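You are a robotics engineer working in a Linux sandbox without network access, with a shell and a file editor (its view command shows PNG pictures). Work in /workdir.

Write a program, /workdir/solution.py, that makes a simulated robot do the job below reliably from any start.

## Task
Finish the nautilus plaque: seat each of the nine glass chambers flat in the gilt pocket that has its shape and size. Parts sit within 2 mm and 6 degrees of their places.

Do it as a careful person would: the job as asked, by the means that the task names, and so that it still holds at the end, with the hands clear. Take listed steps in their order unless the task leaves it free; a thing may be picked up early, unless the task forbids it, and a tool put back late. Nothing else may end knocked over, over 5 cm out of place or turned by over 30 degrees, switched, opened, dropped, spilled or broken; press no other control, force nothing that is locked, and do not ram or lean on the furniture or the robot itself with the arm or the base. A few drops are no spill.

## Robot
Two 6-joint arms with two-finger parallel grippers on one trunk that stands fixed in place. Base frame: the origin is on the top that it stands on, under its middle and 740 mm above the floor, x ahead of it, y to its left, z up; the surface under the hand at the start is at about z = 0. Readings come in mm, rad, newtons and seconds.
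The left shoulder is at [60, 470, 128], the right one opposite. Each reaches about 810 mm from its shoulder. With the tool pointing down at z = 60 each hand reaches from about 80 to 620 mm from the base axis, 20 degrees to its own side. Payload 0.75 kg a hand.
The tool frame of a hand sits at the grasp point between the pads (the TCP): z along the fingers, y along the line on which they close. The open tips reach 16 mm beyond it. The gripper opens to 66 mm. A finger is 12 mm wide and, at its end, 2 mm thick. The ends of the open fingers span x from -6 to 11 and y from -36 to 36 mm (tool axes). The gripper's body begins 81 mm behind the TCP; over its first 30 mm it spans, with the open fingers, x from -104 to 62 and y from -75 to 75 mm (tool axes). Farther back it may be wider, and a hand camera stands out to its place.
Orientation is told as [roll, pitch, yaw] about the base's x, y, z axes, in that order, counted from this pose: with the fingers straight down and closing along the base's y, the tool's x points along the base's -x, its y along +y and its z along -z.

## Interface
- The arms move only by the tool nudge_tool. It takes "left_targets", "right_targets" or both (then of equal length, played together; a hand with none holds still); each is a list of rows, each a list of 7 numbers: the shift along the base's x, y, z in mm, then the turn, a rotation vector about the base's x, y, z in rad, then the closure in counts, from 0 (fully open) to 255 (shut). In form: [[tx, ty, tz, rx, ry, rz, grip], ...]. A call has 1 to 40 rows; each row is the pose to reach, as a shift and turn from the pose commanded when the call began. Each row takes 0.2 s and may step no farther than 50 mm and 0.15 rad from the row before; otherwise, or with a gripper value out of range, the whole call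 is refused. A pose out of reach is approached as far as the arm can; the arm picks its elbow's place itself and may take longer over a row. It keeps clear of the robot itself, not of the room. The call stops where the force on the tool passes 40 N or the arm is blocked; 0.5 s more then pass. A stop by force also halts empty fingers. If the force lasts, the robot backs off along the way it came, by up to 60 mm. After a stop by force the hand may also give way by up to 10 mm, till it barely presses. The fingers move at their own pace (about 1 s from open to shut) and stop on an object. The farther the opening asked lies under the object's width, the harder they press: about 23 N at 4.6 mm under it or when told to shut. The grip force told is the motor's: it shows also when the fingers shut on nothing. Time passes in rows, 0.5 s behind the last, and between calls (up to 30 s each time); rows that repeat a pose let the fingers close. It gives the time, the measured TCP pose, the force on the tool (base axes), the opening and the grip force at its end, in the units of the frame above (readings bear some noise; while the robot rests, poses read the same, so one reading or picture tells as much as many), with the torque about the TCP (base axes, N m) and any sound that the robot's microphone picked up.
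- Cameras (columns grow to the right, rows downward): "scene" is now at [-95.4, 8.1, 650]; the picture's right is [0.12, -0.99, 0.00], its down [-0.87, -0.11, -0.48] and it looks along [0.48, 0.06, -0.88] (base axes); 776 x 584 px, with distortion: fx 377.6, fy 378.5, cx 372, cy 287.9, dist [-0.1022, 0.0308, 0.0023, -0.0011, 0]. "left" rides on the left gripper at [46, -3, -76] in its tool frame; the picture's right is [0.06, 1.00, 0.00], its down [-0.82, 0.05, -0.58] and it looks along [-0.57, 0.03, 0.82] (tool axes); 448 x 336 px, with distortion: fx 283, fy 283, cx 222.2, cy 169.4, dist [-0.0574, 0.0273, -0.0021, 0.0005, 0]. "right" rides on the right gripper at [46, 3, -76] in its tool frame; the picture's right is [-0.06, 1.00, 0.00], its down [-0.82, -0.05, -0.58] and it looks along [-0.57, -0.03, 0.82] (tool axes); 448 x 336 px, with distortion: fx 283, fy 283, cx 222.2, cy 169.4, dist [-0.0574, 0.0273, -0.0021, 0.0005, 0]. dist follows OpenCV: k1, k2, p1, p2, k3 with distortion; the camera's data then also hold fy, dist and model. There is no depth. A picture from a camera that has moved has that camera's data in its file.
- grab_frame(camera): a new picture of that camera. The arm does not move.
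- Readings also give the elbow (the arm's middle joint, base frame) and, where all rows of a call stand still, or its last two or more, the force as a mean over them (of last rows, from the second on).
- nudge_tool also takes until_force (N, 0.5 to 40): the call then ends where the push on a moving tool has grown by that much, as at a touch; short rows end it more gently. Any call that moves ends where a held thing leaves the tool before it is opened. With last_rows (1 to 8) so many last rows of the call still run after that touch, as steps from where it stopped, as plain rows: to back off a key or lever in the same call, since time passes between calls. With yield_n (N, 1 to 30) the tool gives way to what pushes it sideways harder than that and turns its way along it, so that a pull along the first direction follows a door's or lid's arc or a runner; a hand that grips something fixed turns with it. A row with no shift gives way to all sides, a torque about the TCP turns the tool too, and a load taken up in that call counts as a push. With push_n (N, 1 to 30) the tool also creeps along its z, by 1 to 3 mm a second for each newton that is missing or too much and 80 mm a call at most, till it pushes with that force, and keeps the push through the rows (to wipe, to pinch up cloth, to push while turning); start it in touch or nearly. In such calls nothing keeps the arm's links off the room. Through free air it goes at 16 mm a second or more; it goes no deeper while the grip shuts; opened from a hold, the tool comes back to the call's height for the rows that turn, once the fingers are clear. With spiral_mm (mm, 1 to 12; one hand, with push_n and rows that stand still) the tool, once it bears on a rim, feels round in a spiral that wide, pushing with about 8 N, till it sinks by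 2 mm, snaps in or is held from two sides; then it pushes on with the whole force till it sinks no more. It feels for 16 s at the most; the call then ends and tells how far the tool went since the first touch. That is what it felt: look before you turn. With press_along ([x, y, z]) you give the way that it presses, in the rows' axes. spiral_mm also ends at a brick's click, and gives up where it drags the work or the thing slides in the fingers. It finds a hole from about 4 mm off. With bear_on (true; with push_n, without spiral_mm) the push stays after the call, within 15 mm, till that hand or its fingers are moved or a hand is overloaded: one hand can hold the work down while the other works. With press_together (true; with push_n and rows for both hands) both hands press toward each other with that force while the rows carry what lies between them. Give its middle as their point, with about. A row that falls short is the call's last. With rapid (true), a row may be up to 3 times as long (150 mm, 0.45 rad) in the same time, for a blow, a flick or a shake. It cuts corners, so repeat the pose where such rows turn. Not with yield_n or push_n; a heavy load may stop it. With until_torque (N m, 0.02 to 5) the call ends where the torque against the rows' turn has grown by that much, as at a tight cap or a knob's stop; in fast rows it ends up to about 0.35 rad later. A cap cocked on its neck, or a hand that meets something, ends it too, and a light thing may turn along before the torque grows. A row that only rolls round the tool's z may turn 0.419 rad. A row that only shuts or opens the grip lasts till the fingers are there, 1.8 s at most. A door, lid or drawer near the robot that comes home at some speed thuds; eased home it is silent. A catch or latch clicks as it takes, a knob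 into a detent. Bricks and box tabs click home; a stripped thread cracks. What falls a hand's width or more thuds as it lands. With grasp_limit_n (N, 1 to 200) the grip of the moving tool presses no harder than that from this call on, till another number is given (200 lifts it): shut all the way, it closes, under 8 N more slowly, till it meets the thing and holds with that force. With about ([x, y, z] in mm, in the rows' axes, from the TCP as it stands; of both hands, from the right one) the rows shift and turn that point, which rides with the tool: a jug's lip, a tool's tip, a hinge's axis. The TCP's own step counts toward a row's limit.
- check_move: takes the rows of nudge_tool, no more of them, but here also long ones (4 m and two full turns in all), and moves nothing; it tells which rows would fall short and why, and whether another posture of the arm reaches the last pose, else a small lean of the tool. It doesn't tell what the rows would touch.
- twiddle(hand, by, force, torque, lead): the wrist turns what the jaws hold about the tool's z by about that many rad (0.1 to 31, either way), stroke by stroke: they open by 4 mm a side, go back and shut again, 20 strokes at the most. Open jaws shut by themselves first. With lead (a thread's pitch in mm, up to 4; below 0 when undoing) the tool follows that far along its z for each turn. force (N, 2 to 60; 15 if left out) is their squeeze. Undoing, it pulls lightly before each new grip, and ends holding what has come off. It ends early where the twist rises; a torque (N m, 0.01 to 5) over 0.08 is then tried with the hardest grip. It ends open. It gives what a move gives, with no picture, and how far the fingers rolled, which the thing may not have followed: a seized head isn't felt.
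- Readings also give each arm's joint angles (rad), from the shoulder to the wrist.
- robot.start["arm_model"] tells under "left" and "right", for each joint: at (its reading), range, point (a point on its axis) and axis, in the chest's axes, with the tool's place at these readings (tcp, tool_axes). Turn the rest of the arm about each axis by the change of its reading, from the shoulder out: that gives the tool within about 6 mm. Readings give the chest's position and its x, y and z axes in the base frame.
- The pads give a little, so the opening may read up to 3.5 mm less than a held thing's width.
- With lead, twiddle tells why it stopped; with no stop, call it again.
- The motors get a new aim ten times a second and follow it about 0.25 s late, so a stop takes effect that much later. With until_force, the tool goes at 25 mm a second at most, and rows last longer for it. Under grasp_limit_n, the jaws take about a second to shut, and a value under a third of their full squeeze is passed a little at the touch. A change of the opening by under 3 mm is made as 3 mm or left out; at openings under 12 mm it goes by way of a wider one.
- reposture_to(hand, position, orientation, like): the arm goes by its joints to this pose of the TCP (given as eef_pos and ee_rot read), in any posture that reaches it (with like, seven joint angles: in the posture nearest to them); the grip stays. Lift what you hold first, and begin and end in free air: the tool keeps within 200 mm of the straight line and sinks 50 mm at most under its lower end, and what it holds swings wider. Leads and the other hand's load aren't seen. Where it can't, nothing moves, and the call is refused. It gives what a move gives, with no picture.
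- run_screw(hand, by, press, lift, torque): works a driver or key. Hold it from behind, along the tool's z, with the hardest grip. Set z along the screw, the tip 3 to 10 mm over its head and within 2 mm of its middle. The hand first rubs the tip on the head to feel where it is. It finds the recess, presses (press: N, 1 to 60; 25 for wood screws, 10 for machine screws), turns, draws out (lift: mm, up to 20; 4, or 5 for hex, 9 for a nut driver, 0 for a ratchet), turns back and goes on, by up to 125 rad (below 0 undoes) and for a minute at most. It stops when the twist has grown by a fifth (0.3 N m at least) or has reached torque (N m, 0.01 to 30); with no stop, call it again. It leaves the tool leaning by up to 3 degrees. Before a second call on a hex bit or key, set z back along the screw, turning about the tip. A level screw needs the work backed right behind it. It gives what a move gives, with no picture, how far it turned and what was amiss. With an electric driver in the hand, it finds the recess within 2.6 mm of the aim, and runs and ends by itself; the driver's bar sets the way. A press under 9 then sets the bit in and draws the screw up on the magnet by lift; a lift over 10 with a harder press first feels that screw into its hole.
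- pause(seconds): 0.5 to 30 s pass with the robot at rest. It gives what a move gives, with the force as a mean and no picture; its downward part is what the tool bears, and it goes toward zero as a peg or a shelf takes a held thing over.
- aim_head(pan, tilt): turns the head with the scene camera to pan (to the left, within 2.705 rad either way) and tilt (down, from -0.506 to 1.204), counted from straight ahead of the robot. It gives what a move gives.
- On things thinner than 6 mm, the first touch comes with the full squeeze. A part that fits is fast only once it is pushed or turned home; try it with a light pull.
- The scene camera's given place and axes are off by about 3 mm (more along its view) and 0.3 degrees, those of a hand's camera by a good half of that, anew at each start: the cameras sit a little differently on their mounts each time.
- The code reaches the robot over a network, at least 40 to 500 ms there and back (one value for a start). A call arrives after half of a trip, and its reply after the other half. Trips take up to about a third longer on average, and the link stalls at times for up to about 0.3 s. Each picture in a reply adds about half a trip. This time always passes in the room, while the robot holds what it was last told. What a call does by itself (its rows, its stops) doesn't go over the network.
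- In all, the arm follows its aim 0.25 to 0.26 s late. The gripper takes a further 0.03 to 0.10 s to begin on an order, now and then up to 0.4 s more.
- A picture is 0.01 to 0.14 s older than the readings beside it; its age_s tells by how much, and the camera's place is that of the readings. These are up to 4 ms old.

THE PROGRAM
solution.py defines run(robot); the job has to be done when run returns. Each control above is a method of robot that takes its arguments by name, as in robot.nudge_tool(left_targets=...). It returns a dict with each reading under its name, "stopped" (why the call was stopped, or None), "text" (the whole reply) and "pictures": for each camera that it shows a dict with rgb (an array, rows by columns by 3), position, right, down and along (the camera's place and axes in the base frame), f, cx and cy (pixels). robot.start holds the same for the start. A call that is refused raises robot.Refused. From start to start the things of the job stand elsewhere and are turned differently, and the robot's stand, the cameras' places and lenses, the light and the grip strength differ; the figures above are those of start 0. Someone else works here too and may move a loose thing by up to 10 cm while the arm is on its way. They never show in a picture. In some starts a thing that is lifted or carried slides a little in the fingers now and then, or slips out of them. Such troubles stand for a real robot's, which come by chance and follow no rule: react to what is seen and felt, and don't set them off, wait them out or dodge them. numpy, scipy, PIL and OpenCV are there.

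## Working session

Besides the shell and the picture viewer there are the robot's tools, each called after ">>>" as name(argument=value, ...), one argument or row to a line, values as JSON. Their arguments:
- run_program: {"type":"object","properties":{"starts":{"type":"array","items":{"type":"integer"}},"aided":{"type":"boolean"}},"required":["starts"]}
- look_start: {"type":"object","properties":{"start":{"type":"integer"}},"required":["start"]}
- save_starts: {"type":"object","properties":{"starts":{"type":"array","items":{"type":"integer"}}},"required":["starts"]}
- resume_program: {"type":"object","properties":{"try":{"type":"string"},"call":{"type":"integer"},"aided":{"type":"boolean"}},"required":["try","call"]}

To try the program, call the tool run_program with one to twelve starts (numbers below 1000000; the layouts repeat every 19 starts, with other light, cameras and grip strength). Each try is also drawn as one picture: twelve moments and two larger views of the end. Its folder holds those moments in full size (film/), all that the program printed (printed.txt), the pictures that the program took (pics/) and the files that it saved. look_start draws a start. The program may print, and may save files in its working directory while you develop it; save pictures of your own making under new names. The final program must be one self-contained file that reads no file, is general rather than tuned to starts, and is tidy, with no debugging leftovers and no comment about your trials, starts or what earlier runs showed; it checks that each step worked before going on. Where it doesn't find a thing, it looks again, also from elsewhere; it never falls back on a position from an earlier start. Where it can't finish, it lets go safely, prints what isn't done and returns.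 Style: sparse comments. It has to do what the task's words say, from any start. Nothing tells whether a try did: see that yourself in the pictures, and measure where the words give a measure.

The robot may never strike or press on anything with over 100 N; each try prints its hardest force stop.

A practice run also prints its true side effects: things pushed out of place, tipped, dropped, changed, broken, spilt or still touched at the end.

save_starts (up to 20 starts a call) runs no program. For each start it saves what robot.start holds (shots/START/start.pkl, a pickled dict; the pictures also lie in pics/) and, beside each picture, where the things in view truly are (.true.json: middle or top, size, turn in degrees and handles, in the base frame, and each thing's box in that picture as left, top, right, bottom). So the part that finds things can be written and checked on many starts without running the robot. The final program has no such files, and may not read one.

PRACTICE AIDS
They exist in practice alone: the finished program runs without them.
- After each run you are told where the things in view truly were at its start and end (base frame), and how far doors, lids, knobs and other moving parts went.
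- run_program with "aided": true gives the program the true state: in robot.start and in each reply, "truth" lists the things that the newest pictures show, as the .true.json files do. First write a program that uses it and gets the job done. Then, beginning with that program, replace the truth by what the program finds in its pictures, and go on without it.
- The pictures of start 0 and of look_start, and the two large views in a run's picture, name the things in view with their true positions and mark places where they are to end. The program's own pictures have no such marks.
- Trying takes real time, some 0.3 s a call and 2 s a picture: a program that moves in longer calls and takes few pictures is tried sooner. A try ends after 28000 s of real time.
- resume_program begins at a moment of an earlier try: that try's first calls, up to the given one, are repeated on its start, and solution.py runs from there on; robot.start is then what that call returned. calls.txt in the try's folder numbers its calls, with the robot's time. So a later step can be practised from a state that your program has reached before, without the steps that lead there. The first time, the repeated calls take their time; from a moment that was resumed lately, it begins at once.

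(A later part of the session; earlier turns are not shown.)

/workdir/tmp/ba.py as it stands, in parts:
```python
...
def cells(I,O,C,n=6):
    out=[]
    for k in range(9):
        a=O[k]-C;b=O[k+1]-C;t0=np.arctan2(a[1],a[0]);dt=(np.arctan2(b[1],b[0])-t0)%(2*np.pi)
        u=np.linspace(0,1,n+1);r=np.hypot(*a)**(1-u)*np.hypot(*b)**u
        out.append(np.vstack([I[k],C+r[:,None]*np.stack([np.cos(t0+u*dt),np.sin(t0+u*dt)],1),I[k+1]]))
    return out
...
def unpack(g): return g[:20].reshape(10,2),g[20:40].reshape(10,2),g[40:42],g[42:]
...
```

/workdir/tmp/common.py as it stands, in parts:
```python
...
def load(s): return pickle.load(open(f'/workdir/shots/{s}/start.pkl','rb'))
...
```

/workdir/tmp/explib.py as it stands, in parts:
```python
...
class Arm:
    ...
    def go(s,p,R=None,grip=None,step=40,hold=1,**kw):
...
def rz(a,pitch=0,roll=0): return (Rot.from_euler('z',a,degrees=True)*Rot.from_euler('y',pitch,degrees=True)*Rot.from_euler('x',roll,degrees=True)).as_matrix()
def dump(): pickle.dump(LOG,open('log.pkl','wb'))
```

```bash
cd /workdir/tmp; grep '^left' ../runs/004_start0/printed.txt | tail -13; cat > c.py <<'E'
from ba import *
g,_,_=pickle.load(open('ba.pkl','rb'))
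I,O,C,_=unpack(g)
def par(x):
    cx,cy,ri,ro,q,t0,dt,sk=x;k=np.arange(10)
    pol=lambda r,t:np.stack([cx+r*np.cos(np.radians(t)),cy+r*np.sin(np.radians(t))],1)
    return pol(ri*q**k,t0+dt*k),pol(ro*q**k,t0+sk+dt*k),np.array([cx,cy])
r=least_squares(lambda x:np.r_[(par(x)[0]-I).ravel(),(par(x)[1]-O).ravel()],[14,0,24,51,1.08,-110,37,7],loss='soft_l1',f_scale=.1)
print(r.x.round(4),r.fun.round(2))
def inset(P,d):
    T=np.roll(P,-1,0)-P;T/=np.linalg.norm(T,axis=1)[:,None];N=np.stack([-T[:,1],T[:,0]],1);M=np.roll(N,1,0)
    return P+d*(N+M)/(1+(N*M).sum(1))[:,None]
true=np.array([(26,27),(29,37),(32,36),(41,33),(48,34),(38,43),(44,58),(50,52),(66,52)])
for d in (2,2.2,2.4,2.6,2.8,3):
    print(d,[np.ptp(inset(c,d),axis=0)[::-1].round(1).tolist() for c in cells(*par(r.x))])
E
python3 c.py
```

```text
left t 118.6 cmd [250. 100. 150.] err [-3.6  3.3 -2.4] [ 0.28 -0.12  0.02] F [-4.9, 8.1, -2.9] w 65.9 None []
left t 120.2 cmd [273.7 -35.1 194. ] err [-10.3  56.  -21.7] [-9.16 -7.31  5.86] F [-6.8, 15.5, -4.3] w 65.9 None []
left t 121.5 cmd [269.1 -27.  134.7] err [-10.1  55.7 -33. ] [-8.01 -6.76  6.06] F [9.6, -20.3, 1.5] w 65.9 None []
left t 123.1 cmd [324.  -18.3  70.5] err [-10.8  58.4 -19.8] [-9.34 -7.24  5.98] F [-2.0, 3.6, 3.2] w 65.9 None []
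left t 124.5 cmd [274.  -58.3  70.5] err [-11.5  58.6 -20.3] [-9.18 -7.39  5.35] F [-7.9, 18.1, -1.5] w 65.9 None []
left t 125.9 cmd [214.  -48.3  70.5] err [ 24.2  66.7 -29.8] [-8.16 -9.34 10.  ] F [15.2, -16.0, -3.3] w 64.5 None []
left t 127.3 cmd [214.   11.7  70.5] err [-15.   58.1 -27.8] [-8.25 -7.14  5.63] F [6.1, -15.2, -1.7] w 65.9 None []
left t 128.6 cmd [274.   31.7  70.5] err [-11.5  58.8 -20.9] [-9.27 -7.15  6.18] F [-5.1, 9.1, -0.6] w 65.9 None []
left t 131.4 cmd [203.8 -29.3  76. ] err [ 15.8  68.9 -33.6] [-7.46  7.38 11.87] F [12.9, -9.7, -6.1] w 65.9 None []
left t 134.0 cmd [211.1 -33.   74.8] err [-12.5  58.6 -20.7] [ 3.61 12.69  5.5 ] F [-5.1, 10.8, -0.1] w 65.9 None []
left t 137.4 cmd [203.   15.3  73.6] err [-10.7  58.1 -24.8] [-10.91   3.71   5.28] F [5.6, -8.7, -3.4] w 65.9 None []
left t 139.5 cmd [250. 100. 150.] err [-13.7  57.5 -25.1] [-8.13 -6.94  5.55] F [-0.3, 0.5, -5.9] w 65.9 None []
left t 142.1 cmd [300. 450. 200.] err [-10.9  52.8 -18.3] [ -1.52 -11.73   5.61] F [-4.3, -1.6, -4.2] w 65.9 None []
[  14.327     0.5271   23.6772   51.3144    1.0794 -109.9391   37.0004
    6.9276] [-0.06  0.11  0.05  0.12 -0.08  0.07 -0.06 -0.06  0.01  0.   -0.01 -0.03
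 -0.07  0.02  0.    0.05 -0.1   0.05  0.02 -0.23 -0.09 -0.03  0.23 -0.06
  0.08 -0.01  0.    0.02 -0.02 -0.   -0.02  0.02  0.12 -0.04  0.13 -0.04
  0.07  0.11 -0.03 -0.26]
2 [[26.5, 28.8], [29.7, 38.8], [32.9, 36.8], [43.0, 34.3], [49.1, 35.7], [39.3, 44.6], [45.5, 60.0], [51.7, 53.5], [67.7, 53.3]]
2.2 [[26.1, 28.3], [29.3, 38.2], [32.4, 36.4], [42.4, 33.9], [48.5, 35.2], [38.9, 44.1], [45.0, 59.4], [51.2, 53.0], [67.1, 52.8]]
2.4 [[25.7, 27.8], [28.8, 37.6], [31.9, 35.9], [41.8, 33.5], [48.0, 34.7], [38.5, 43.6], [44.5, 58.8], [50.7, 52.6], [66.5, 52.4]]
2.6 [[25.3, 27.3], [28.3, 37.0], [31.4, 35.4], [41.2, 33.0], [47.4, 34.3], [38.1, 43.0], [44.0, 58.2], [50.2, 52.1], [66.0, 51.9]]
2.8 [[24.8, 26.7], [27.9, 36.4], [30.9, 34.9], [40.7, 32.6], [46.9, 33.8], [37.6, 42.5], [43.6, 57.7], [49.7, 51.7], [65.4, 51.5]]
3 [[24.4, 26.2], [27.4, 35.9], [30.3, 34.5], [40.1, 32.2], [46.3, 33.3], [37.2, 42.0], [43.1, 57.1], [49.1, 51.2], [64.8, 51.0]]
```

```bash
cd /workdir/tmp; cat > kin.py <<'E'
import numpy as np
from scipy.spatial.transform import Rotation as Rot
R0=np.diag([-1.,1,-1])
J6=[0,1,3,4,5,6]
class Kin:
    def __init__(s,start,side):
        m=start['arm_model'][side];base=np.array(start['chest position'],float)
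        s.q0=np.array(m['at'])[J6];s.lim=np.array(m['range'])[J6]
        s.pt=np.array(m['point'])[J6]+base;s.ax=np.array(m['axis'])[J6];s.ax/=np.linalg.norm(s.ax,axis=1)[:,None]
        s.p0=np.array(m['tcp'])+base;s.R0=Rot.from_matrix(np.array(m['tool_axes']).T).as_matrix()
    def fk(s,q,jac=False):
        R=np.eye(3);t=np.zeros(3);A=[];P=[]
        Q=Rot.from_rotvec(s.ax*(q-s.q0)[:,None]).as_matrix()
        for i in range(6):
            A.append(R@s.ax[i]);P.append(R@s.pt[i]+t)
            t=t+R@(s.pt[i]-Q[i]@s.pt[i]);R=R@Q[i]
        p=R@s.p0+t;R=R@s.R0
        if jac:
            A=np.array(A);return p,R,np.vstack([np.cross(A,p-np.array(P)).T,A.T])
        return p,R
    def ik(s,p,R,q):
        q=np.array(q,float)
        for _ in range(40):
            a,B,J=s.fk(q,True);e=np.r_[p-a,Rot.from_matrix(R@B.T).as_rotvec()]
            d=np.linalg.solve(J,e);q+=d*min(1,.4/(abs(d).max()+1e-12))
            if abs(d).max()<1e-7:break
        return q
def rd(r,side): return np.array(r[side+'_eef_pos'],float),Rot.from_euler('xyz',r[side+'_ee_rot']).as_matrix()@R0,np.array(r[side+'_joint angles'])[J6]
E
cat > d.py <<'E'
from common import *
from kin import *
np.set_printoptions(suppress=True,linewidth=200,precision=2)
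st=load(0);K=Kin(st,'left')
L=pickle.load(open('../runs/004_start0/log.pkl','rb'))
prev=K.q0
for l in [l for l in L if l['kind']=='go' and l['side']=='left'][6:40]:
    p,R,q=rd(l['reply'],'left');a,B=K.fk(q)
    qc=K.ik(l['cp'],l['cR']@R0,q);qr=K.ik(p,R,q)
    print(a-p,'q',q,'dq',np.sign(q-prev).astype(int),'err mrad',((qr-qc)*1000).round(1));prev=q
E
python3 d.py
```

```text
[-0.03  0.01  0.13] q [ 0.29 -0.35  2.03 -0.    1.47  0.29] dq [ 1 -1  1 -1 -1  1] err mrad [ 4.9  1.7 -0.4 -3.9 -0.1  5.3]
[ 0.11  0.1  -0.14] q [ 1.23  0.02  1.99 -0.01  1.15  1.24] dq [ 1  1 -1 -1 -1  1] err mrad [ 15.7  -8.1   7.6 -15.9  14.5  22.4]
[ 0.12  0.34 -0.05] q [ 1.23  0.06  2.02 -0.01  1.08  2.27] dq [-1  1  1  1 -1  1] err mrad [  8.7   3.  -13.6  -8.3  28.4   7.6]
[-0.22 -0.07  0.09] q [ 1.21  0.06  2.03 -0.01  1.07  1.22] dq [-1  1  1 -1 -1 -1] err mrad [ 13.3  -0.6   2.5 -14.7  12.6  20.5]
[ 0.14  0.28 -0.14] q [1.17 0.33 1.71 0.04 1.45 0.12] dq [-1  1 -1  1  1 -1] err mrad [ -2.2 -11.3  20.3   1.2 -14.3   4.2]
[ 0.19 -0.46  0.09] q [ 1.21  0.08  2.01  0.01  1.06 -0.89] dq [ 1 -1  1 -1 -1 -1] err mrad [ -1.2  10.    1.2  11.1   5.4 -10.3]
[ 0.18 -0.16  0.39] q [ 1.21  0.08  2.01  0.01  1.07 -1.93] dq [-1 -1  1  1  1 -1] err mrad [-12.8  12.4  -1.4  15.8  12.2 -13.2]
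[-0.03 -0.32  0.22] q [ 1.1  -0.12  2.33  0.19  0.72 -0.61] dq [-1 -1  1  1 -1  1] err mrad [ -0.6   0.6   7.7   8.9   0.9 -11.4]
[-0.34  0.1  -0.26] q [ 1.22  0.01  2.   -0.01  1.13  0.44] dq [ 1  1 -1 -1  1  1] err mrad [  6.1 -12.8  23.2  -9.9 -10.7  13.7]
[-0.06  0.09 -0.5 ] q [ 0.98  0.    2.03 -0.02  1.13  0.98] dq [-1 -1  1 -1  1  1] err mrad [ 17.6  11.8   1.1 -16.7   2.4  21.9]
[0.51 0.16 0.33] q [ 0.97  0.02  2.08 -0.01  1.06  2.02] dq [-1  1  1  1 -1  1] err mrad [ 11.2   0.5  -7.7 -15.3  21.3   9.6]
[-0.03 -0.14 -0.35] q [ 0.95  0.02  2.08 -0.02  1.05  0.96] dq [-1  1  0 -1 -1 -1] err mrad [ 13.6  -9.8  11.6 -18.4   5.3  22.8]
[ 0.16 -0.19  0.18] q [ 0.97  0.29  1.76 -0.02  1.44 -0.07] dq [ 1  1 -1 -1  1 -1] err mrad [ -4.3 -12.1  20.2   4.4  -8.8   0.5]
[-0.14 -0.39  0.43] q [ 0.96  0.05  2.06  0.01  1.05 -1.14] dq [-1 -1  1  1 -1 -1] err mrad [-2.1 10.   1.8 11.3  4.6 -8.4]
[ 0.11 -0.06  0.22] q [ 0.96  0.04  2.06  0.01  1.06 -2.18] dq [ 0 -1  1  1  1 -1] err mrad [-9.6 14.7 -5.6 13.2 18.2 -8.9]
[ 0.59 -0.05  0.49] q [ 0.78 -0.12  2.32  0.27  0.78 -0.98] dq [-1 -1  1  1 -1  1] err mrad [ -1.    1.7   3.7   7.8   4.5 -12.5]
[ 0.02 -0.05  0.28] q [ 0.96 -0.02  2.04 -0.    1.12  0.17] dq [ 1  1 -1 -1  1  1] err mrad [ -3.1 -11.6  18.3  -4.1 -10.2  -0.9]
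[-0.42  0.05 -0.03] q [ 0.94 -0.4   2.41 -0.01  1.13  0.93] dq [-1 -1  1 -1  1  1] err mrad [ 11.1  -2.8   2.2 -13.3   1.6   4.8]
[ 0.34 -0.2   0.2 ] q [ 0.94 -0.37  2.46 -0.01  1.06  1.99] dq [ 0  1  1 -1 -1  1] err mrad [ 14.3  -6.   -8.9 -14.6  26.   18.4]
[-0.08 -0.18 -0.17] q [ 0.92 -0.36  2.47 -0.01  1.04  0.92] dq [-1  1  1  0 -1 -1] err mrad [ 17.5 -15.    8.4 -14.1   6.1  24.7]
[0.09 0.09 0.04] q [ 0.95 -0.05  2.22 -0.03  1.32 -0.07] dq [ 1  1 -1 -1  1 -1] err mrad [  2.1 -17.7  14.8   1.3   2.9   8.4]
[0.14 0.19 0.15] q [ 0.93 -0.34  2.45  0.01  1.04 -1.18] dq [-1 -1  1  1 -1 -1] err mrad [ -3.4  -0.3  -5.    9.7  14.9 -14. ]
[ 0.   -0.1  -0.18] q [ 0.93 -0.34  2.45  0.01  1.05 -2.21] dq [ 1 -1  1  1  1 -1] err mrad [-11.3   3.4  -7.2  12.9  20.8 -14.4]
[-0.25 -0.21  0.22] q [ 0.58 -0.53  2.66  0.3   0.89 -1.17] dq [-1 -1  1  1 -1  1] err mrad [-10.3  -8.2   2.4  12.9  12.8 -21.9]
[ 0.02 -0.28  0.5 ] q [ 0.93 -0.41  2.42 -0.    1.13  0.15] dq [ 1  1 -1 -1  1  1] err mrad [  1.5 -16.7  16.1  -3.6  -0.9   4.4]
[-0.1  -0.04  0.45] q [ 0.85  0.2   1.76 -0.01  1.19  0.85] dq [-1  1 -1 -1  1  1] err mrad [ 11.5  -3.2  16.8 -16.2  -5.6  10.7]
[0.11 0.07 0.4 ] q [ 0.85  0.23  1.79 -0.01  1.13  1.89] dq [-1  1  1  1 -1  1] err mrad [ 7.6  3.8 -8.4 -9.2 17.8  2.5]
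[0.32 0.12 0.61] q [ 0.84  0.23  1.79 -0.01  1.13  0.84] dq [-1  1  0 -1 -1 -1] err mrad [  9.2  -5.3  15.3 -13.5   0.6  13.1]
[0.16 0.23 0.35] q [ 0.87  0.51  1.41 -0.06  1.56 -0.16] dq [ 1  1 -1 -1  1 -1] err mrad [  0.   -8.4  24.2   2.9 -14.4   4. ]
[0.76 0.49 0.18] q [ 0.85  0.26  1.77  0.01  1.13 -1.25] dq [-1 -1  1  1 -1 -1] err mrad [ 1.1 15.4  3.4  8.   6.2 -6. ]
[ 0.69  0.12 -0.12] q [ 0.85  0.26  1.78  0.01  1.14 -2.29] dq [ 0  0  1  1  1 -1] err mrad [-5.2 22.4 -6.1  9.5 16.4 -4. ]
[0.45 0.15 0.38] q [ 0.68  0.12  2.04  0.28  0.85 -1.07] dq [-1 -1  1  1 -1  1] err mrad [ -2.5  13.7   2.9  14.8   4.3 -15.8]
[-0.4  -0.04 -0.13] q [ 0.84  0.19  1.77 -0.    1.18  0.06] dq [ 1  1 -1 -1  1  1] err mrad [  0.2 -14.   26.4  -3.4 -14.2  -0.2]
[ 0.06 -0.27  0.53] q [ 0.44 -0.1   2.14 -0.01  1.11  0.43] dq [-1 -1  1 -1 -1  1] err mrad [-0.5  2.1 10.7 -7.9  0.3 -2. ]
```

```bash
cd /workdir; cat tmp/explib.py tmp/kin.py > solution.py; cat >> solution.py <<'E'
def run(robot):
    np.set_printoptions(suppress=True,linewidth=200,precision=1)
    A=Arm(robot,'left');K=Kin(robot.start,'left')
    out=[]
    def jrows(qs,tag):
        rows=[]
        for q in qs:
            p,R=K.fk(q);R=R@R0
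            rows.append([*map(float,p-A.cp),*map(float,Rot.from_matrix(R@A.cR.T).as_rotvec()),0])
        A.last=robot.nudge_tool(left_targets=rows);A.cp=p;A.cR=R
        a,B,q=rd(A.last,'left');qr=K.ik(a,B,q)
        out.append((tag,qs[-1],qr,A.last['left_force'],A.last['time_s']))
        return qr
    A.go([250,200,150],rz(-45))
    A.go([250,0,120],rz(-60))
    q0=K.ik(A.cp,A.cR@R0,rd(A.last,'left')[2])
    for d in list(range(0,48,4))+list(range(48,-48,-4))+list(range(-48,20,4)):
        jrows([q0+d*1e-3*np.array([1,-1,-1,1,1,1])],'ramp')
    for i in range(3):
        A.last=robot.pause(seconds=3);a,B,q=rd(A.last,'left');out.append(('pause',out[-1][1],K.ik(a,B,q),A.last['left_force'],A.last['time_s']))
    rng=np.random.default_rng(0)
    for amp,n in ((30,8),(30,16),(45,12),(20,8)):
      for i in range(3):
        qt=q0+rng.uniform(-.02,.02,6)
        jrows([qt,qt],'step')
        jrows([qt+(-1)**k*amp*1e-3*(1-k/n)*np.array([1,-1,-1,1,1,1]) for k in range(n+1)],'dither%d,%d'%(amp,n))
    pickle.dump((q0,out),open('ctl.pkl','wb'))
    A.go([250,200,150],rz(-45))
E
```

```text
(no output)
```

>>> run_program(
  starts=[0],
)

```text
start 0: the program crashed; ended at 61 s after 60 calls; force stops 0; side effects: none; picture: runs/005_start0/film.png
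truly, at the start (base frame, mm): teal glass chamber middle [178.0, 152.0, 16.0], turned -155.0 degrees; teal glass chamber middle [255.0, -231.0, 16.0], turned 27.0 degrees; teal glass chamber middle [247.0, 202.0, 16.0], turned -149.0 degrees; blue glass chamber middle [181.0, -234.0, 16.0], turned 43.0 degrees; blue glass chamber middle [186.0, 302.0, 16.0], turned -177.0 degrees; green glass chamber middle [310.0, -310.0, 16.0], turned 72.0 degrees; green glass chamber middle [324.0, 173.0, 16.0], turned 37.0 degrees; white glass chamber middle [197.0, -337.0, 16.0], turned 179.0 degrees; brown glass chamber middle [331.0, 343.0, 16.0], turned 132.0 degrees; right glass chamber board middle [248.0, -255.0, 4.0], turned -90.0 degrees; left glass chamber board middle [248.0, 245.0, 4.0], turned -90.0 degrees
truly, at the end (base frame, mm): teal glass chamber middle [178.0, 152.0, 16.0], turned -155.0 degrees; teal glass chamber middle [255.0, -231.0, 16.0], turned 27.0 degrees; teal glass chamber middle [247.0, 202.0, 16.0], turned -149.0 degrees; blue glass chamber middle [181.0, -234.0, 16.0], turned 43.0 degrees; blue glass chamber middle [186.0, 302.0, 16.0], turned -177.0 degrees; green glass chamber middle [310.0, -310.0, 16.0], turned 72.0 degrees; green glass chamber middle [324.0, 173.0, 16.0], turned 37.0 degrees; white glass chamber middle [197.0, -337.0, 16.0], turned 179.0 degrees; brown glass chamber middle [331.0, 343.0, 16.0], turned 132.0 degrees; nautilus plaque middle [248.0, -5.0, 13.0], turned -90.0 degrees; left glass chamber board middle [248.0, 245.0, 4.0], turned -90.0 degrees; right glass chamber board middle [248.0, -255.0, 4.0], turned -90.0 degrees
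left t 2.6 cmd [250. 200. 150.] err [-3.8  1.9 -2.6] [0.3 0.1 0.3] F [-5.0, 6.2, -1.6] w 65.9 None []
left t 4.6 cmd [250.   0. 120.] err [-2.2  4.7 -1.9] [0.2 0.  0.2] F [-5.6, 13.9, -3.2] w 65.9 None []
Traceback (most recent call last):
  File "solution.py", line 83, in run
    jrows([qt+(-1)**k*amp*1e-3*(1-k/n)*np.array([1,-1,-1,1,1,1]) for k in range(n+1)],'dither%d,%d'%(amp,n))
    ~~~~~^^^^^^^^^^^^^^^^^^^^^^^^^^^^^^^^^^^^^^^^^^^^^^^^^^^^^^^^^^^^^^^^^^^^^^^^^^^^^^^^^^^^^^^^^^^^^^^^^^^
  File "solution.py", line 67, in jrows
    A.last=robot.nudge_tool(left_targets=rows);A.cp=p;A.cR=R
           ~~~~~~~~~~~~~~~~^^^^^^^^^^^^^^^^^^^
Refused: row 2 steps farther than a row can; nothing moved
```

```bash
cd /workdir; sed -i 's/for amp,n in ((30,8),(30,16),(45,12),(20,8)):/for amp,n in ((20,8),(20,16),(12,8),(26,12)):/; s/(1-k\/n)\*np.array(\[1,-1,-1,1,1,1\])/(1-k\/n)*np.array([1,-1,1,1,1,1])/' solution.py; grep -n "amp" solution.py
```

```text
75:        jrows([q0+d*1e-3*np.array([1,-1,-1,1,1,1])],'ramp')
79:    for amp,n in ((20,8),(20,16),(12,8),(26,12)):
83:        jrows([qt+(-1)**k*amp*1e-3*(1-k/n)*np.array([1,-1,1,1,1,1]) for k in range(n+1)],'dither%d,%d'%(amp,n))
```

>>> run_program(
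  starts=[0],
  aided=true,
)

```text
start 0: the program ran to its end; ended at 110 s after 83 calls; force stops 0; side effects: none; picture: runs/006_start0/film.png
truly, at the start (base frame, mm): teal glass chamber middle [178.0, 152.0, 16.0], turned -155.0 degrees; teal glass chamber middle [255.0, -231.0, 16.0], turned 27.0 degrees; teal glass chamber middle [247.0, 202.0, 16.0], turned -149.0 degrees; blue glass chamber middle [181.0, -234.0, 16.0], turned 43.0 degrees; blue glass chamber middle [186.0, 302.0, 16.0], turned -177.0 degrees; green glass chamber middle [310.0, -310.0, 16.0], turned 72.0 degrees; green glass chamber middle [324.0, 173.0, 16.0], turned 37.0 degrees; white glass chamber middle [197.0, -337.0, 16.0], turned 179.0 degrees; brown glass chamber middle [331.0, 343.0, 16.0], turned 132.0 degrees; right glass chamber board middle [248.0, -255.0, 4.0], turned -90.0 degrees; left glass chamber board middle [248.0, 245.0, 4.0], turned -90.0 degrees
truly, at the end (base frame, mm): teal glass chamber middle [178.0, 152.0, 16.0], turned -155.0 degrees; teal glass chamber middle [255.0, -231.0, 16.0], turned 27.0 degrees; teal glass chamber middle [247.0, 202.0, 16.0], turned -149.0 degrees; blue glass chamber middle [181.0, -234.0, 16.0], turned 43.0 degrees; blue glass chamber middle [186.0, 302.0, 16.0], turned -177.0 degrees; green glass chamber middle [310.0, -310.0, 16.0], turned 72.0 degrees; green glass chamber middle [324.0, 173.0, 16.0], turned 37.0 degrees; white glass chamber middle [197.0, -337.0, 16.0], turned 179.0 degrees; brown glass chamber middle [331.0, 343.0, 16.0], turned 132.0 degrees; left glass chamber board middle [248.0, 245.0, 4.0], turned -90.0 degrees; nautilus plaque middle [248.0, -5.0, 13.0], turned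 -90.0 degrees; right glass chamber board middle [248.0, -255.0, 4.0], turned -90.0 degrees
left t 2.6 cmd [250. 200. 150.] err [-3.8  1.9 -2.6] [0.3 0.1 0.3] F [-5.0, 6.2, -1.6] w 65.9 None []
left t 4.6 cmd [250.   0. 120.] err [-3.4  4.3 -1.9] [ 0.3 -0.2  0.1] F [-5.8, 13.8, -3.2] w 65.9 None []
left t 110.0 cmd [250. 200. 150.] err [-1.1 -0.9 -4. ] [ 0.8  0.  -0.2] F [5.7, -7.8, 0.7] w 65.9 None []
```

```bash
cd /workdir/tmp; python3 -c "
import pickle,numpy as np
np.set_printoptions(suppress=True,linewidth=200,precision=1,formatter={'float':lambda x:'%6.1f'%x})
q0,out=pickle.load(open('../runs/006_start0/ctl.pkl','rb'))
print(q0)
for t,c,r,F,ts in out: print('%-12s'%t,'%6.1f'%((c-q0)[0]*1e3),'pos',(r-q0)*1e3,'err',(r-c)*1e3,F)
"; python3 -c "import matplotlib" 
```

```text
[   1.2    0.6    1.1    0.0    1.5    0.1]
ramp            0.0 pos [   4.9  -16.9   34.8   -4.5  -14.1    6.7] err [   4.9  -16.9   34.8   -4.5  -14.1    6.7] [-5.0, 12.3, -3.3]
ramp            4.0 pos [   5.2  -15.1   23.9   -2.3   -3.4    6.7] err [   1.2  -11.1   27.9   -6.3   -7.4    2.7] [-5.4, 13.5, -3.6]
ramp            8.0 pos [   6.3  -14.7   19.3    2.1   -3.8    8.3] err [  -1.7   -6.7   27.3   -5.9  -11.8    0.3] [-4.7, 12.7, -3.1]
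ramp           12.0 pos [   9.5  -12.2    8.3    5.3    5.1   12.2] err [  -2.5   -0.2   20.3   -6.7   -6.9    0.2] [-3.5, 7.5, -2.5]
ramp           16.0 pos [  13.4  -13.5    6.4    9.6    9.6   15.7] err [  -2.6    2.5   22.4   -6.4   -6.4   -0.3] [-3.0, 7.7, -4.2]
ramp           20.0 pos [  16.4  -14.0    3.7   16.4   10.7   19.0] err [  -3.6    6.0   23.7   -3.6   -9.3   -1.0] [0.4, 0.3, -3.1]
ramp           24.0 pos [  24.8  -14.5   -8.6   16.2   22.3   27.7] err [   0.8    9.5   15.4   -7.8   -1.7    3.7] [-2.8, 5.7, -4.2]
ramp           28.0 pos [  27.5  -13.7  -10.0   23.8   19.7   28.7] err [  -0.5   14.3   18.0   -4.2   -8.3    0.7] [3.7, -9.1, 0.2]
ramp           32.0 pos [  34.3  -14.4  -19.6   25.3   27.4   35.5] err [   2.3   17.6   12.4   -6.7   -4.6    3.5] [4.5, -9.8, 0.0]
ramp           36.0 pos [  39.4  -14.2  -19.9   25.1   26.5   40.6] err [   3.4   21.8   16.1  -10.9   -9.5    4.6] [2.5, -5.7, -3.4]
ramp           40.0 pos [  39.0  -15.0  -20.7   33.3   33.7   41.9] err [  -1.0   25.0   19.3   -6.7   -6.3    1.9] [0.7, -2.4, -4.4]
ramp           44.0 pos [  45.4  -19.5  -25.8   32.0   36.2   48.4] err [   1.4   24.5   18.2  -12.0   -7.8    4.4] [0.9, -2.0, -5.1]
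ramp           48.0 pos [  45.2  -19.9  -35.3   41.4   42.2   47.9] err [  -2.8   28.1   12.7   -6.6   -5.8   -0.1] [0.8, -2.1, -5.7]
ramp           44.0 pos [  45.1  -22.1  -32.9   41.6   37.9   47.6] err [   1.1   21.9   11.1   -2.4   -6.1    3.6] [1.9, -3.9, -1.5]
ramp           40.0 pos [  44.7  -21.1  -35.5   41.3   37.6   47.2] err [   4.7   18.9    4.5    1.3   -2.4    7.2] [1.4, -8.7, 1.0]
ramp           36.0 pos [  44.2  -21.8  -29.9   31.9   31.5   45.0] err [   8.2   14.2    6.1   -4.1   -4.5    9.0] [3.4, -11.2, 2.1]
ramp           32.0 pos [  37.9  -21.1  -24.7   32.0   25.8   40.6] err [   5.9   10.9    7.3    0.0   -6.2    8.6] [3.4, -11.1, 4.0]
ramp           28.0 pos [  33.1  -21.7  -16.1   30.2   18.2   35.7] err [   5.1    6.3   11.9    2.2   -9.8    7.7] [-1.4, 2.1, -1.4]
ramp           24.0 pos [  30.3  -20.7  -14.7   19.8   14.6   31.7] err [   6.3    3.3    9.3   -4.2   -9.4    7.7] [2.8, -6.2, 4.0]
ramp           20.0 pos [  27.6  -21.0  -12.1   17.2    8.8   29.1] err [   7.6   -1.0    7.9   -2.8  -11.2    9.1] [-1.1, 0.9, 1.6]
ramp           16.0 pos [  23.8  -21.6    0.6   13.9    0.5   23.5] err [   7.8   -5.6   16.6   -2.1  -15.5    7.5] [0.8, -2.3, 4.2]
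ramp           12.0 pos [  19.5  -19.7    2.2    9.2   -1.3   18.7] err [   7.5   -7.7   14.2   -2.8  -13.3    6.7] [-0.2, -2.8, 4.3]
ramp            8.0 pos [  16.2  -12.2    5.6    3.6   -3.1   16.0] err [   8.2   -4.2   13.6   -4.4  -11.1    8.0] [-2.2, 6.6, -1.2]
ramp            4.0 pos [   9.5  -10.7    7.5    3.6   -6.4    9.3] err [   5.5   -6.7   11.5   -0.4  -10.4    5.3] [0.7, -3.1, 4.0]
ramp            0.0 pos [   5.0   -9.5   17.1    1.3  -12.9    5.1] err [   5.0   -9.5   17.1    1.3  -12.9    5.1] [1.6, -3.3, 2.7]
ramp           -4.0 pos [   4.7   -1.9   19.3   -6.7  -14.5    5.7] err [   8.7   -5.9   15.3   -2.7  -10.5    9.7] [-2.6, 3.3, 1.4]
ramp           -8.0 pos [  -1.0    0.1   21.0   -6.7  -18.2    0.1] err [   7.0   -7.9   13.0    1.3  -10.2    8.1] [0.0, -1.6, 3.5]
ramp          -12.0 pos [  -4.1    5.3   28.7  -12.8  -23.2   -2.2] err [   7.9   -6.7   16.7   -0.8  -11.2    9.8] [-3.1, 4.9, 0.2]
ramp          -16.0 pos [ -11.3    8.9   31.1  -16.9  -28.7  -10.8] err [   4.7   -7.1   15.1   -0.9  -12.7    5.2] [0.2, -1.8, 4.2]
ramp          -20.0 pos [ -14.1   17.1   35.0  -23.7  -30.1  -14.7] err [   5.9   -2.9   15.0   -3.7  -10.1    5.3] [-4.1, 7.9, -0.5]
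ramp          -24.0 pos [ -19.9   17.7   37.0  -24.1  -34.7  -18.3] err [   4.1   -6.3   13.0   -0.1  -10.7    5.7] [0.1, 0.0, 3.5]
ramp          -28.0 pos [ -21.9   19.6   41.7  -28.1  -39.9  -21.6] err [   6.1   -8.4   13.7   -0.1  -11.9    6.4] [0.2, -2.5, 3.6]
ramp          -32.0 pos [ -24.6   22.7   46.6  -32.8  -44.4  -22.4] err [   7.4   -9.3   14.6   -0.8  -12.4    9.6] [0.1, 0.5, 2.5]
ramp          -36.0 pos [ -31.7   24.4   56.5  -32.7  -53.3  -28.2] err [   4.3  -11.6   20.5    3.3  -17.3    7.8] [1.0, -2.3, 4.1]
ramp          -40.0 pos [ -34.4   32.0   55.4  -39.1  -52.0  -30.0] err [   5.6   -8.0   15.4    0.9  -12.0   10.0] [0.3, -0.9, 3.6]
ramp          -44.0 pos [ -36.7   36.8   56.7  -46.2  -54.1  -41.1] err [   7.3   -7.2   12.7   -2.2  -10.1    2.9] [-1.0, -0.4, 3.0]
ramp          -48.0 pos [ -45.8   38.9   63.1  -46.4  -59.9  -48.9] err [   2.2   -9.1   15.1    1.6  -11.9   -0.9] [1.2, -1.2, 3.7]
ramp          -44.0 pos [ -46.1   38.8   64.4  -46.2  -59.1  -49.3] err [  -2.1   -5.2   20.4   -2.2  -15.1   -5.3] [-0.9, 6.5, -0.3]
ramp          -40.0 pos [ -44.2   39.6   62.9  -41.7  -54.7  -48.3] err [  -4.2   -0.4   22.9   -1.7  -14.7   -8.3] [-3.6, 7.3, -0.6]
ramp          -36.0 pos [ -34.2   40.6   61.0  -42.4  -49.9  -29.4] err [   1.8    4.6   25.0   -6.4  -13.9    6.6] [-2.7, 6.0, -2.3]
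ramp          -32.0 pos [ -33.7   39.4   53.6  -33.3  -43.2  -28.6] err [  -1.7    7.4   21.6   -1.3  -11.2    3.4] [-1.7, 7.1, -4.0]
ramp          -28.0 pos [ -27.5   38.1   45.7  -33.2  -34.8  -24.6] err [   0.5   10.1   17.7   -5.2   -6.8    3.4] [-2.5, 6.1, -4.6]
ramp          -24.0 pos [ -22.4   39.8   43.1  -32.9  -33.7  -19.7] err [   1.6   15.8   19.1   -8.9   -9.7    4.3] [0.4, -0.8, -2.8]
ramp          -20.0 pos [ -22.3   38.7   43.5  -22.5  -32.1  -19.1] err [  -2.3   18.7   23.5   -2.5  -12.1    0.9] [2.1, -3.9, -3.4]
ramp          -16.0 pos [ -17.4   37.9   34.9  -22.5  -22.8  -18.4] err [  -1.4   21.9   18.9   -6.5   -6.8   -2.4] [0.1, 0.9, -5.3]
ramp          -12.0 pos [ -14.0   33.9   33.9  -19.9  -23.1  -15.3] err [  -2.0   21.9   21.9   -7.9  -11.1   -3.3] [5.0, -9.8, -3.2]
ramp           -8.0 pos [  -8.1   29.0   29.9  -16.5  -21.5   -8.9] err [  -0.1   21.0   21.9   -8.5  -13.5   -0.9] [4.6, -10.7, -2.4]
ramp           -4.0 pos [  -3.3   26.3   24.1  -14.5  -15.1   -3.4] err [   0.7   22.3   20.1  -10.5  -11.1    0.6] [0.3, -3.6, -4.5]
ramp            0.0 pos [  -2.0   23.5   15.2   -4.8   -7.8   -1.3] err [  -2.0   23.5   15.2   -4.8   -7.8   -1.3] [4.5, -12.6, -1.0]
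ramp            4.0 pos [   4.3   20.2   15.5   -5.0   -6.7    3.0] err [   0.3   24.2   19.5   -9.0  -10.7   -1.0] [1.8, -2.3, -5.5]
ramp            8.0 pos [   9.8   16.7   15.3   -1.1   -5.6    8.1] err [   1.8   24.7   23.3   -9.1  -13.6    0.1] [1.4, -1.9, -5.5]
ramp           12.0 pos [  10.8   11.8   12.9    8.6   -1.8   10.0] err [  -1.2   23.8   24.9   -3.4  -13.8   -2.0] [1.2, -4.6, -4.8]
ramp           16.0 pos [  16.1    5.6   12.7    9.9   -0.7   15.3] err [   0.1   21.6   28.7   -6.1  -16.7   -0.7] [0.8, -2.8, -5.5]
pause          16.0 pos [  16.4    4.3    8.2   11.5    1.9   15.4] err [   0.4   20.3   24.2   -4.5  -14.1   -0.6] [0.9, -1.5, -4.4]
pause          16.0 pos [  16.3    2.1    7.3   10.8    1.1   15.4] err [   0.3   18.1   23.3   -5.2  -14.9   -0.6] [1.0, -2.9, -3.5]
pause          16.0 pos [  17.3    1.0    5.1   10.5    2.4   16.4] err [   1.3   17.0   21.1   -5.5  -13.6    0.4] [1.5, -3.5, -3.3]
step            5.5 pos [  14.3    1.3    3.1  -25.2    3.7   20.1] err [   8.8   10.5   21.5   -5.8   -8.9    3.6] [0.2, -1.4, -1.4]
dither20,8      5.5 pos [   7.2   -2.0    0.6  -23.1    3.0   17.9] err [   1.8    7.2   19.0   -3.8   -9.5    1.4] [0.2, -2.6, -0.3]
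step            4.3 pos [   6.8    0.6   12.6    9.2    2.8   -9.9] err [   2.6   -8.6   10.8   -8.2   -9.8    9.9] [0.6, -0.5, 2.8]
dither20,8      4.3 pos [   9.2    9.3   19.8   12.8    0.6  -17.0] err [   4.9    0.1   18.0   -4.6  -12.0    2.9] [-2.4, 2.9, -0.8]
step           14.3 pos [  12.4    1.6   18.8  -14.3    7.9    2.0] err [  -1.9   20.2    9.6   -1.3   -6.7    0.3] [6.4, -16.2, 0.7]
dither20,8     14.3 pos [  14.9  -12.3   30.4  -16.4    1.4    6.8] err [   0.6    6.4   21.2   -3.5  -13.1    5.1] [2.3, -7.0, 0.7]
step           -8.0 pos [  -4.9  -11.4    9.3  -16.6   -0.5    8.1] err [   3.1   -8.3   28.2   -1.6   -7.4    2.2] [-3.4, 6.4, -0.2]
dither20,16    -8.0 pos [  -7.5   -1.1   -9.7  -19.0   -0.6    8.7] err [   0.5    2.0    9.2   -3.9   -7.4    2.8] [3.1, -3.5, 2.8]
step            4.6 pos [   5.1   -0.6   27.9    9.2   -0.3    9.3] err [   0.5    4.0    8.0  -10.1   -7.7    3.3] [3.0, -6.0, 2.7]
dither20,16     4.6 pos [   7.9    4.8   41.0   15.9   -2.7   13.3] err [   3.3    9.4   21.1   -3.3  -10.1    7.3] [1.6, -5.1, 0.5]
step            7.5 pos [   7.6    5.0    7.7   10.2   -5.0   -0.3] err [   0.1    9.4   22.3    1.4   -6.0    7.3] [-1.2, 5.1, -2.6]
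dither20,16     7.5 pos [  11.7    2.9    8.1    5.3   -9.8   -2.7] err [   4.2    7.4   22.7   -3.6  -10.8    4.9] [-2.6, 4.7, -3.5]
step           -0.6 pos [   6.4    2.2   39.8   -5.3  -14.1   -3.8] err [   7.0  -13.3   22.5    0.4  -17.0    3.3] [0.1, -3.3, 4.7]
dither12,8     -0.6 pos [   4.8   14.0   35.2   -9.5   -6.6   -6.1] err [   5.3   -1.5   17.8   -3.8   -9.5    1.1] [-0.9, 1.7, 1.8]
step            3.8 pos [   5.2   13.6   21.2    7.7  -17.8    9.5] err [   1.5   20.1   25.6   -7.9   -6.9    4.5] [-0.2, -1.2, -4.7]
dither12,8      3.8 pos [   5.2    7.1    6.5   12.4  -12.3    5.9] err [   1.4   13.5   10.8   -3.2   -1.4    1.0] [1.9, -4.3, -0.6]
step          -16.6 pos [ -12.1    9.8   16.7  -14.2    5.6  -12.6] err [   4.5   -3.5    5.2   -3.8   -9.5    5.1] [0.0, -1.2, 2.0]
dither12,8    -16.6 pos [ -14.2   14.0   25.2  -13.9    4.8  -16.7] err [   2.5    0.7   13.7   -3.4  -10.3    1.0] [-0.5, 2.3, 0.8]
step           -6.6 pos [ -12.4    9.2   20.4    8.4  -18.5  -21.3] err [  -5.9   23.1   22.4   -3.4   -7.7   -3.4] [2.0, -3.1, -4.2]
dither26,12    -6.6 pos [  -6.5   -7.2   21.9    8.6  -26.9  -16.5] err [   0.0    6.8   23.9   -3.2  -16.2    1.4] [1.0, -0.2, -2.0]
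step           -3.8 pos [  -5.8   -6.8   14.7    2.7  -24.4    3.0] err [  -2.0    5.2   31.1   -0.5  -16.4   -3.8] [-2.3, 5.5, -4.5]
dither26,12    -3.8 pos [  -3.1   -3.4   -4.1    3.2  -19.3    5.6] err [   0.7    8.7   12.3   -0.0  -11.2   -1.3] [3.9, -10.9, 3.0]
step          -12.0 pos [  -8.4   10.9    5.4  -15.0   -1.8   15.5] err [   3.6   -6.8   10.8    0.7   -7.0   -1.6] [-2.1, 3.8, 1.4]
dither26,12   -12.0 pos [  -9.3   18.3    6.7  -23.2    1.9   19.3] err [   2.7    0.7   12.1   -7.4   -3.3    2.2] [-1.8, 4.9, -1.0]Traceback (most recent call last):
  File "<string>", line 1, in <module>
    import matplotlib
ModuleNotFoundError: No module named 'matplotlib'
```

```bash
cd /workdir; cat tmp/explib.py tmp/kin.py > solution.py; cat >> solution.py <<'E'
def run(robot):
    A=Arm(robot,'left');K=Kin(robot.start,'left')
    out=[]
    def step(d,tag,n=1,hold=0,**kw):
        d=np.array(d,float)
        rows=[[*map(float,d*k/n),0,0,0,0] for k in range(1,n+1)];rows+=[rows[-1]]*hold
        A.last=robot.nudge_tool(left_targets=rows,**kw);A.cp=A.cp+d
        out.append((tag,A.cp.copy(),A.cR,{k:v for k,v in A.last.items() if k!='truth'}))
    A.go([250,200,150],rz(-45))
    A.go([250,0,120],rz(-60))
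    for i in range(5): step([0,0,0],'hold')
    for i in range(2): step([0,0,0],'hold10',hold=10)
    for ax in (0,1,2):
        e=np.eye(3)[ax]
        for i in range(10): step(e*.5,'ax%d+'%ax)
        for i in range(10): step(-e*.5,'ax%d-'%ax)
    for i in range(6): step([0,0,-3],'down',n=6)
    for i in range(6): step([0,0,-3],'downF',n=1,until_force=10)
    pickle.dump(out,open('ctl.pkl','wb'))
    A.go([250,200,150],rz(-45))
E
cat > tmp/e.py <<'E'
import pickle,sys
from kin import *
np.set_printoptions(suppress=True,linewidth=200,precision=1,formatter={'float':lambda x:'%5.1f'%x})
out=pickle.load(open(f'../runs/{sys.argv[1]}/ctl.pkl','rb'))
for t,c,cR,r in out:
    p,R,q=rd(r,'left')
    print('%-6s'%t,'%5.1f'%r['time_s'],c-[250,0,120],'pos',p-[250,0,120],'rot',Rot.from_matrix(R@R0@cR.T).as_rotvec()*1e3,(q*1000).round().astype(int),np.array(r['left_force']))
E
```

```text
(no output)
```

>>> run_program(
  starts=[0],
  aided=true,
)

```text
start 0: the program ran to its end; ended at 82 s after 82 calls; force stops 0; side effects: none; picture: runs/007_start0/film.png
truly, at the start (base frame, mm): teal glass chamber middle [178.0, 152.0, 16.0], turned -155.0 degrees; teal glass chamber middle [255.0, -231.0, 16.0], turned 27.0 degrees; teal glass chamber middle [247.0, 202.0, 16.0], turned -149.0 degrees; blue glass chamber middle [181.0, -234.0, 16.0], turned 43.0 degrees; blue glass chamber middle [186.0, 302.0, 16.0], turned -177.0 degrees; green glass chamber middle [310.0, -310.0, 16.0], turned 72.0 degrees; green glass chamber middle [324.0, 173.0, 16.0], turned 37.0 degrees; white glass chamber middle [197.0, -337.0, 16.0], turned 179.0 degrees; brown glass chamber middle [331.0, 343.0, 16.0], turned 132.0 degrees; right glass chamber board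 middle [248.0, -255.0, 4.0], turned -90.0 degrees; left glass chamber board middle [248.0, 245.0, 4.0], turned -90.0 degrees
truly, at the end (base frame, mm): teal glass chamber middle [178.0, 152.0, 16.0], turned -155.0 degrees; teal glass chamber middle [255.0, -231.0, 16.0], turned 27.0 degrees; teal glass chamber middle [247.0, 202.0, 16.0], turned -149.0 degrees; blue glass chamber middle [181.0, -234.0, 16.0], turned 43.0 degrees; blue glass chamber middle [186.0, 302.0, 16.0], turned -177.0 degrees; green glass chamber middle [310.0, -310.0, 16.0], turned 72.0 degrees; green glass chamber middle [324.0, 173.0, 16.0], turned 37.0 degrees; white glass chamber middle [197.0, -337.0, 16.0], turned 179.0 degrees; brown glass chamber middle [331.0, 343.0, 16.0], turned 132.0 degrees; left glass chamber board middle [248.0, 245.0, 4.0], turned -90.0 degrees; nautilus plaque middle [248.0, -5.0, 13.0], turned -90.0 degrees; right glass chamber board middle [248.0, -255.0, 4.0], turned -90.0 degrees
left t 2.6 cmd [250. 200. 150.] err [-4.2  2.4 -2.4] [0.45 0.12 0.08] F [-5.1, 6.2, -1.6] w 65.9 None []
left t 4.6 cmd [250.   0. 120.] err [-3.8  4.4 -1.6] [0.43 0.05 0.07] F [-6.0, 13.6, -3.1] w 65.9 None []
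left t 81.6 cmd [250. 200. 150.] err [-1.  -1.1 -5.3] [ 0.49  0.08 -0.09] F [6.1, -8.8, -0.7] w 65.9 None []
```

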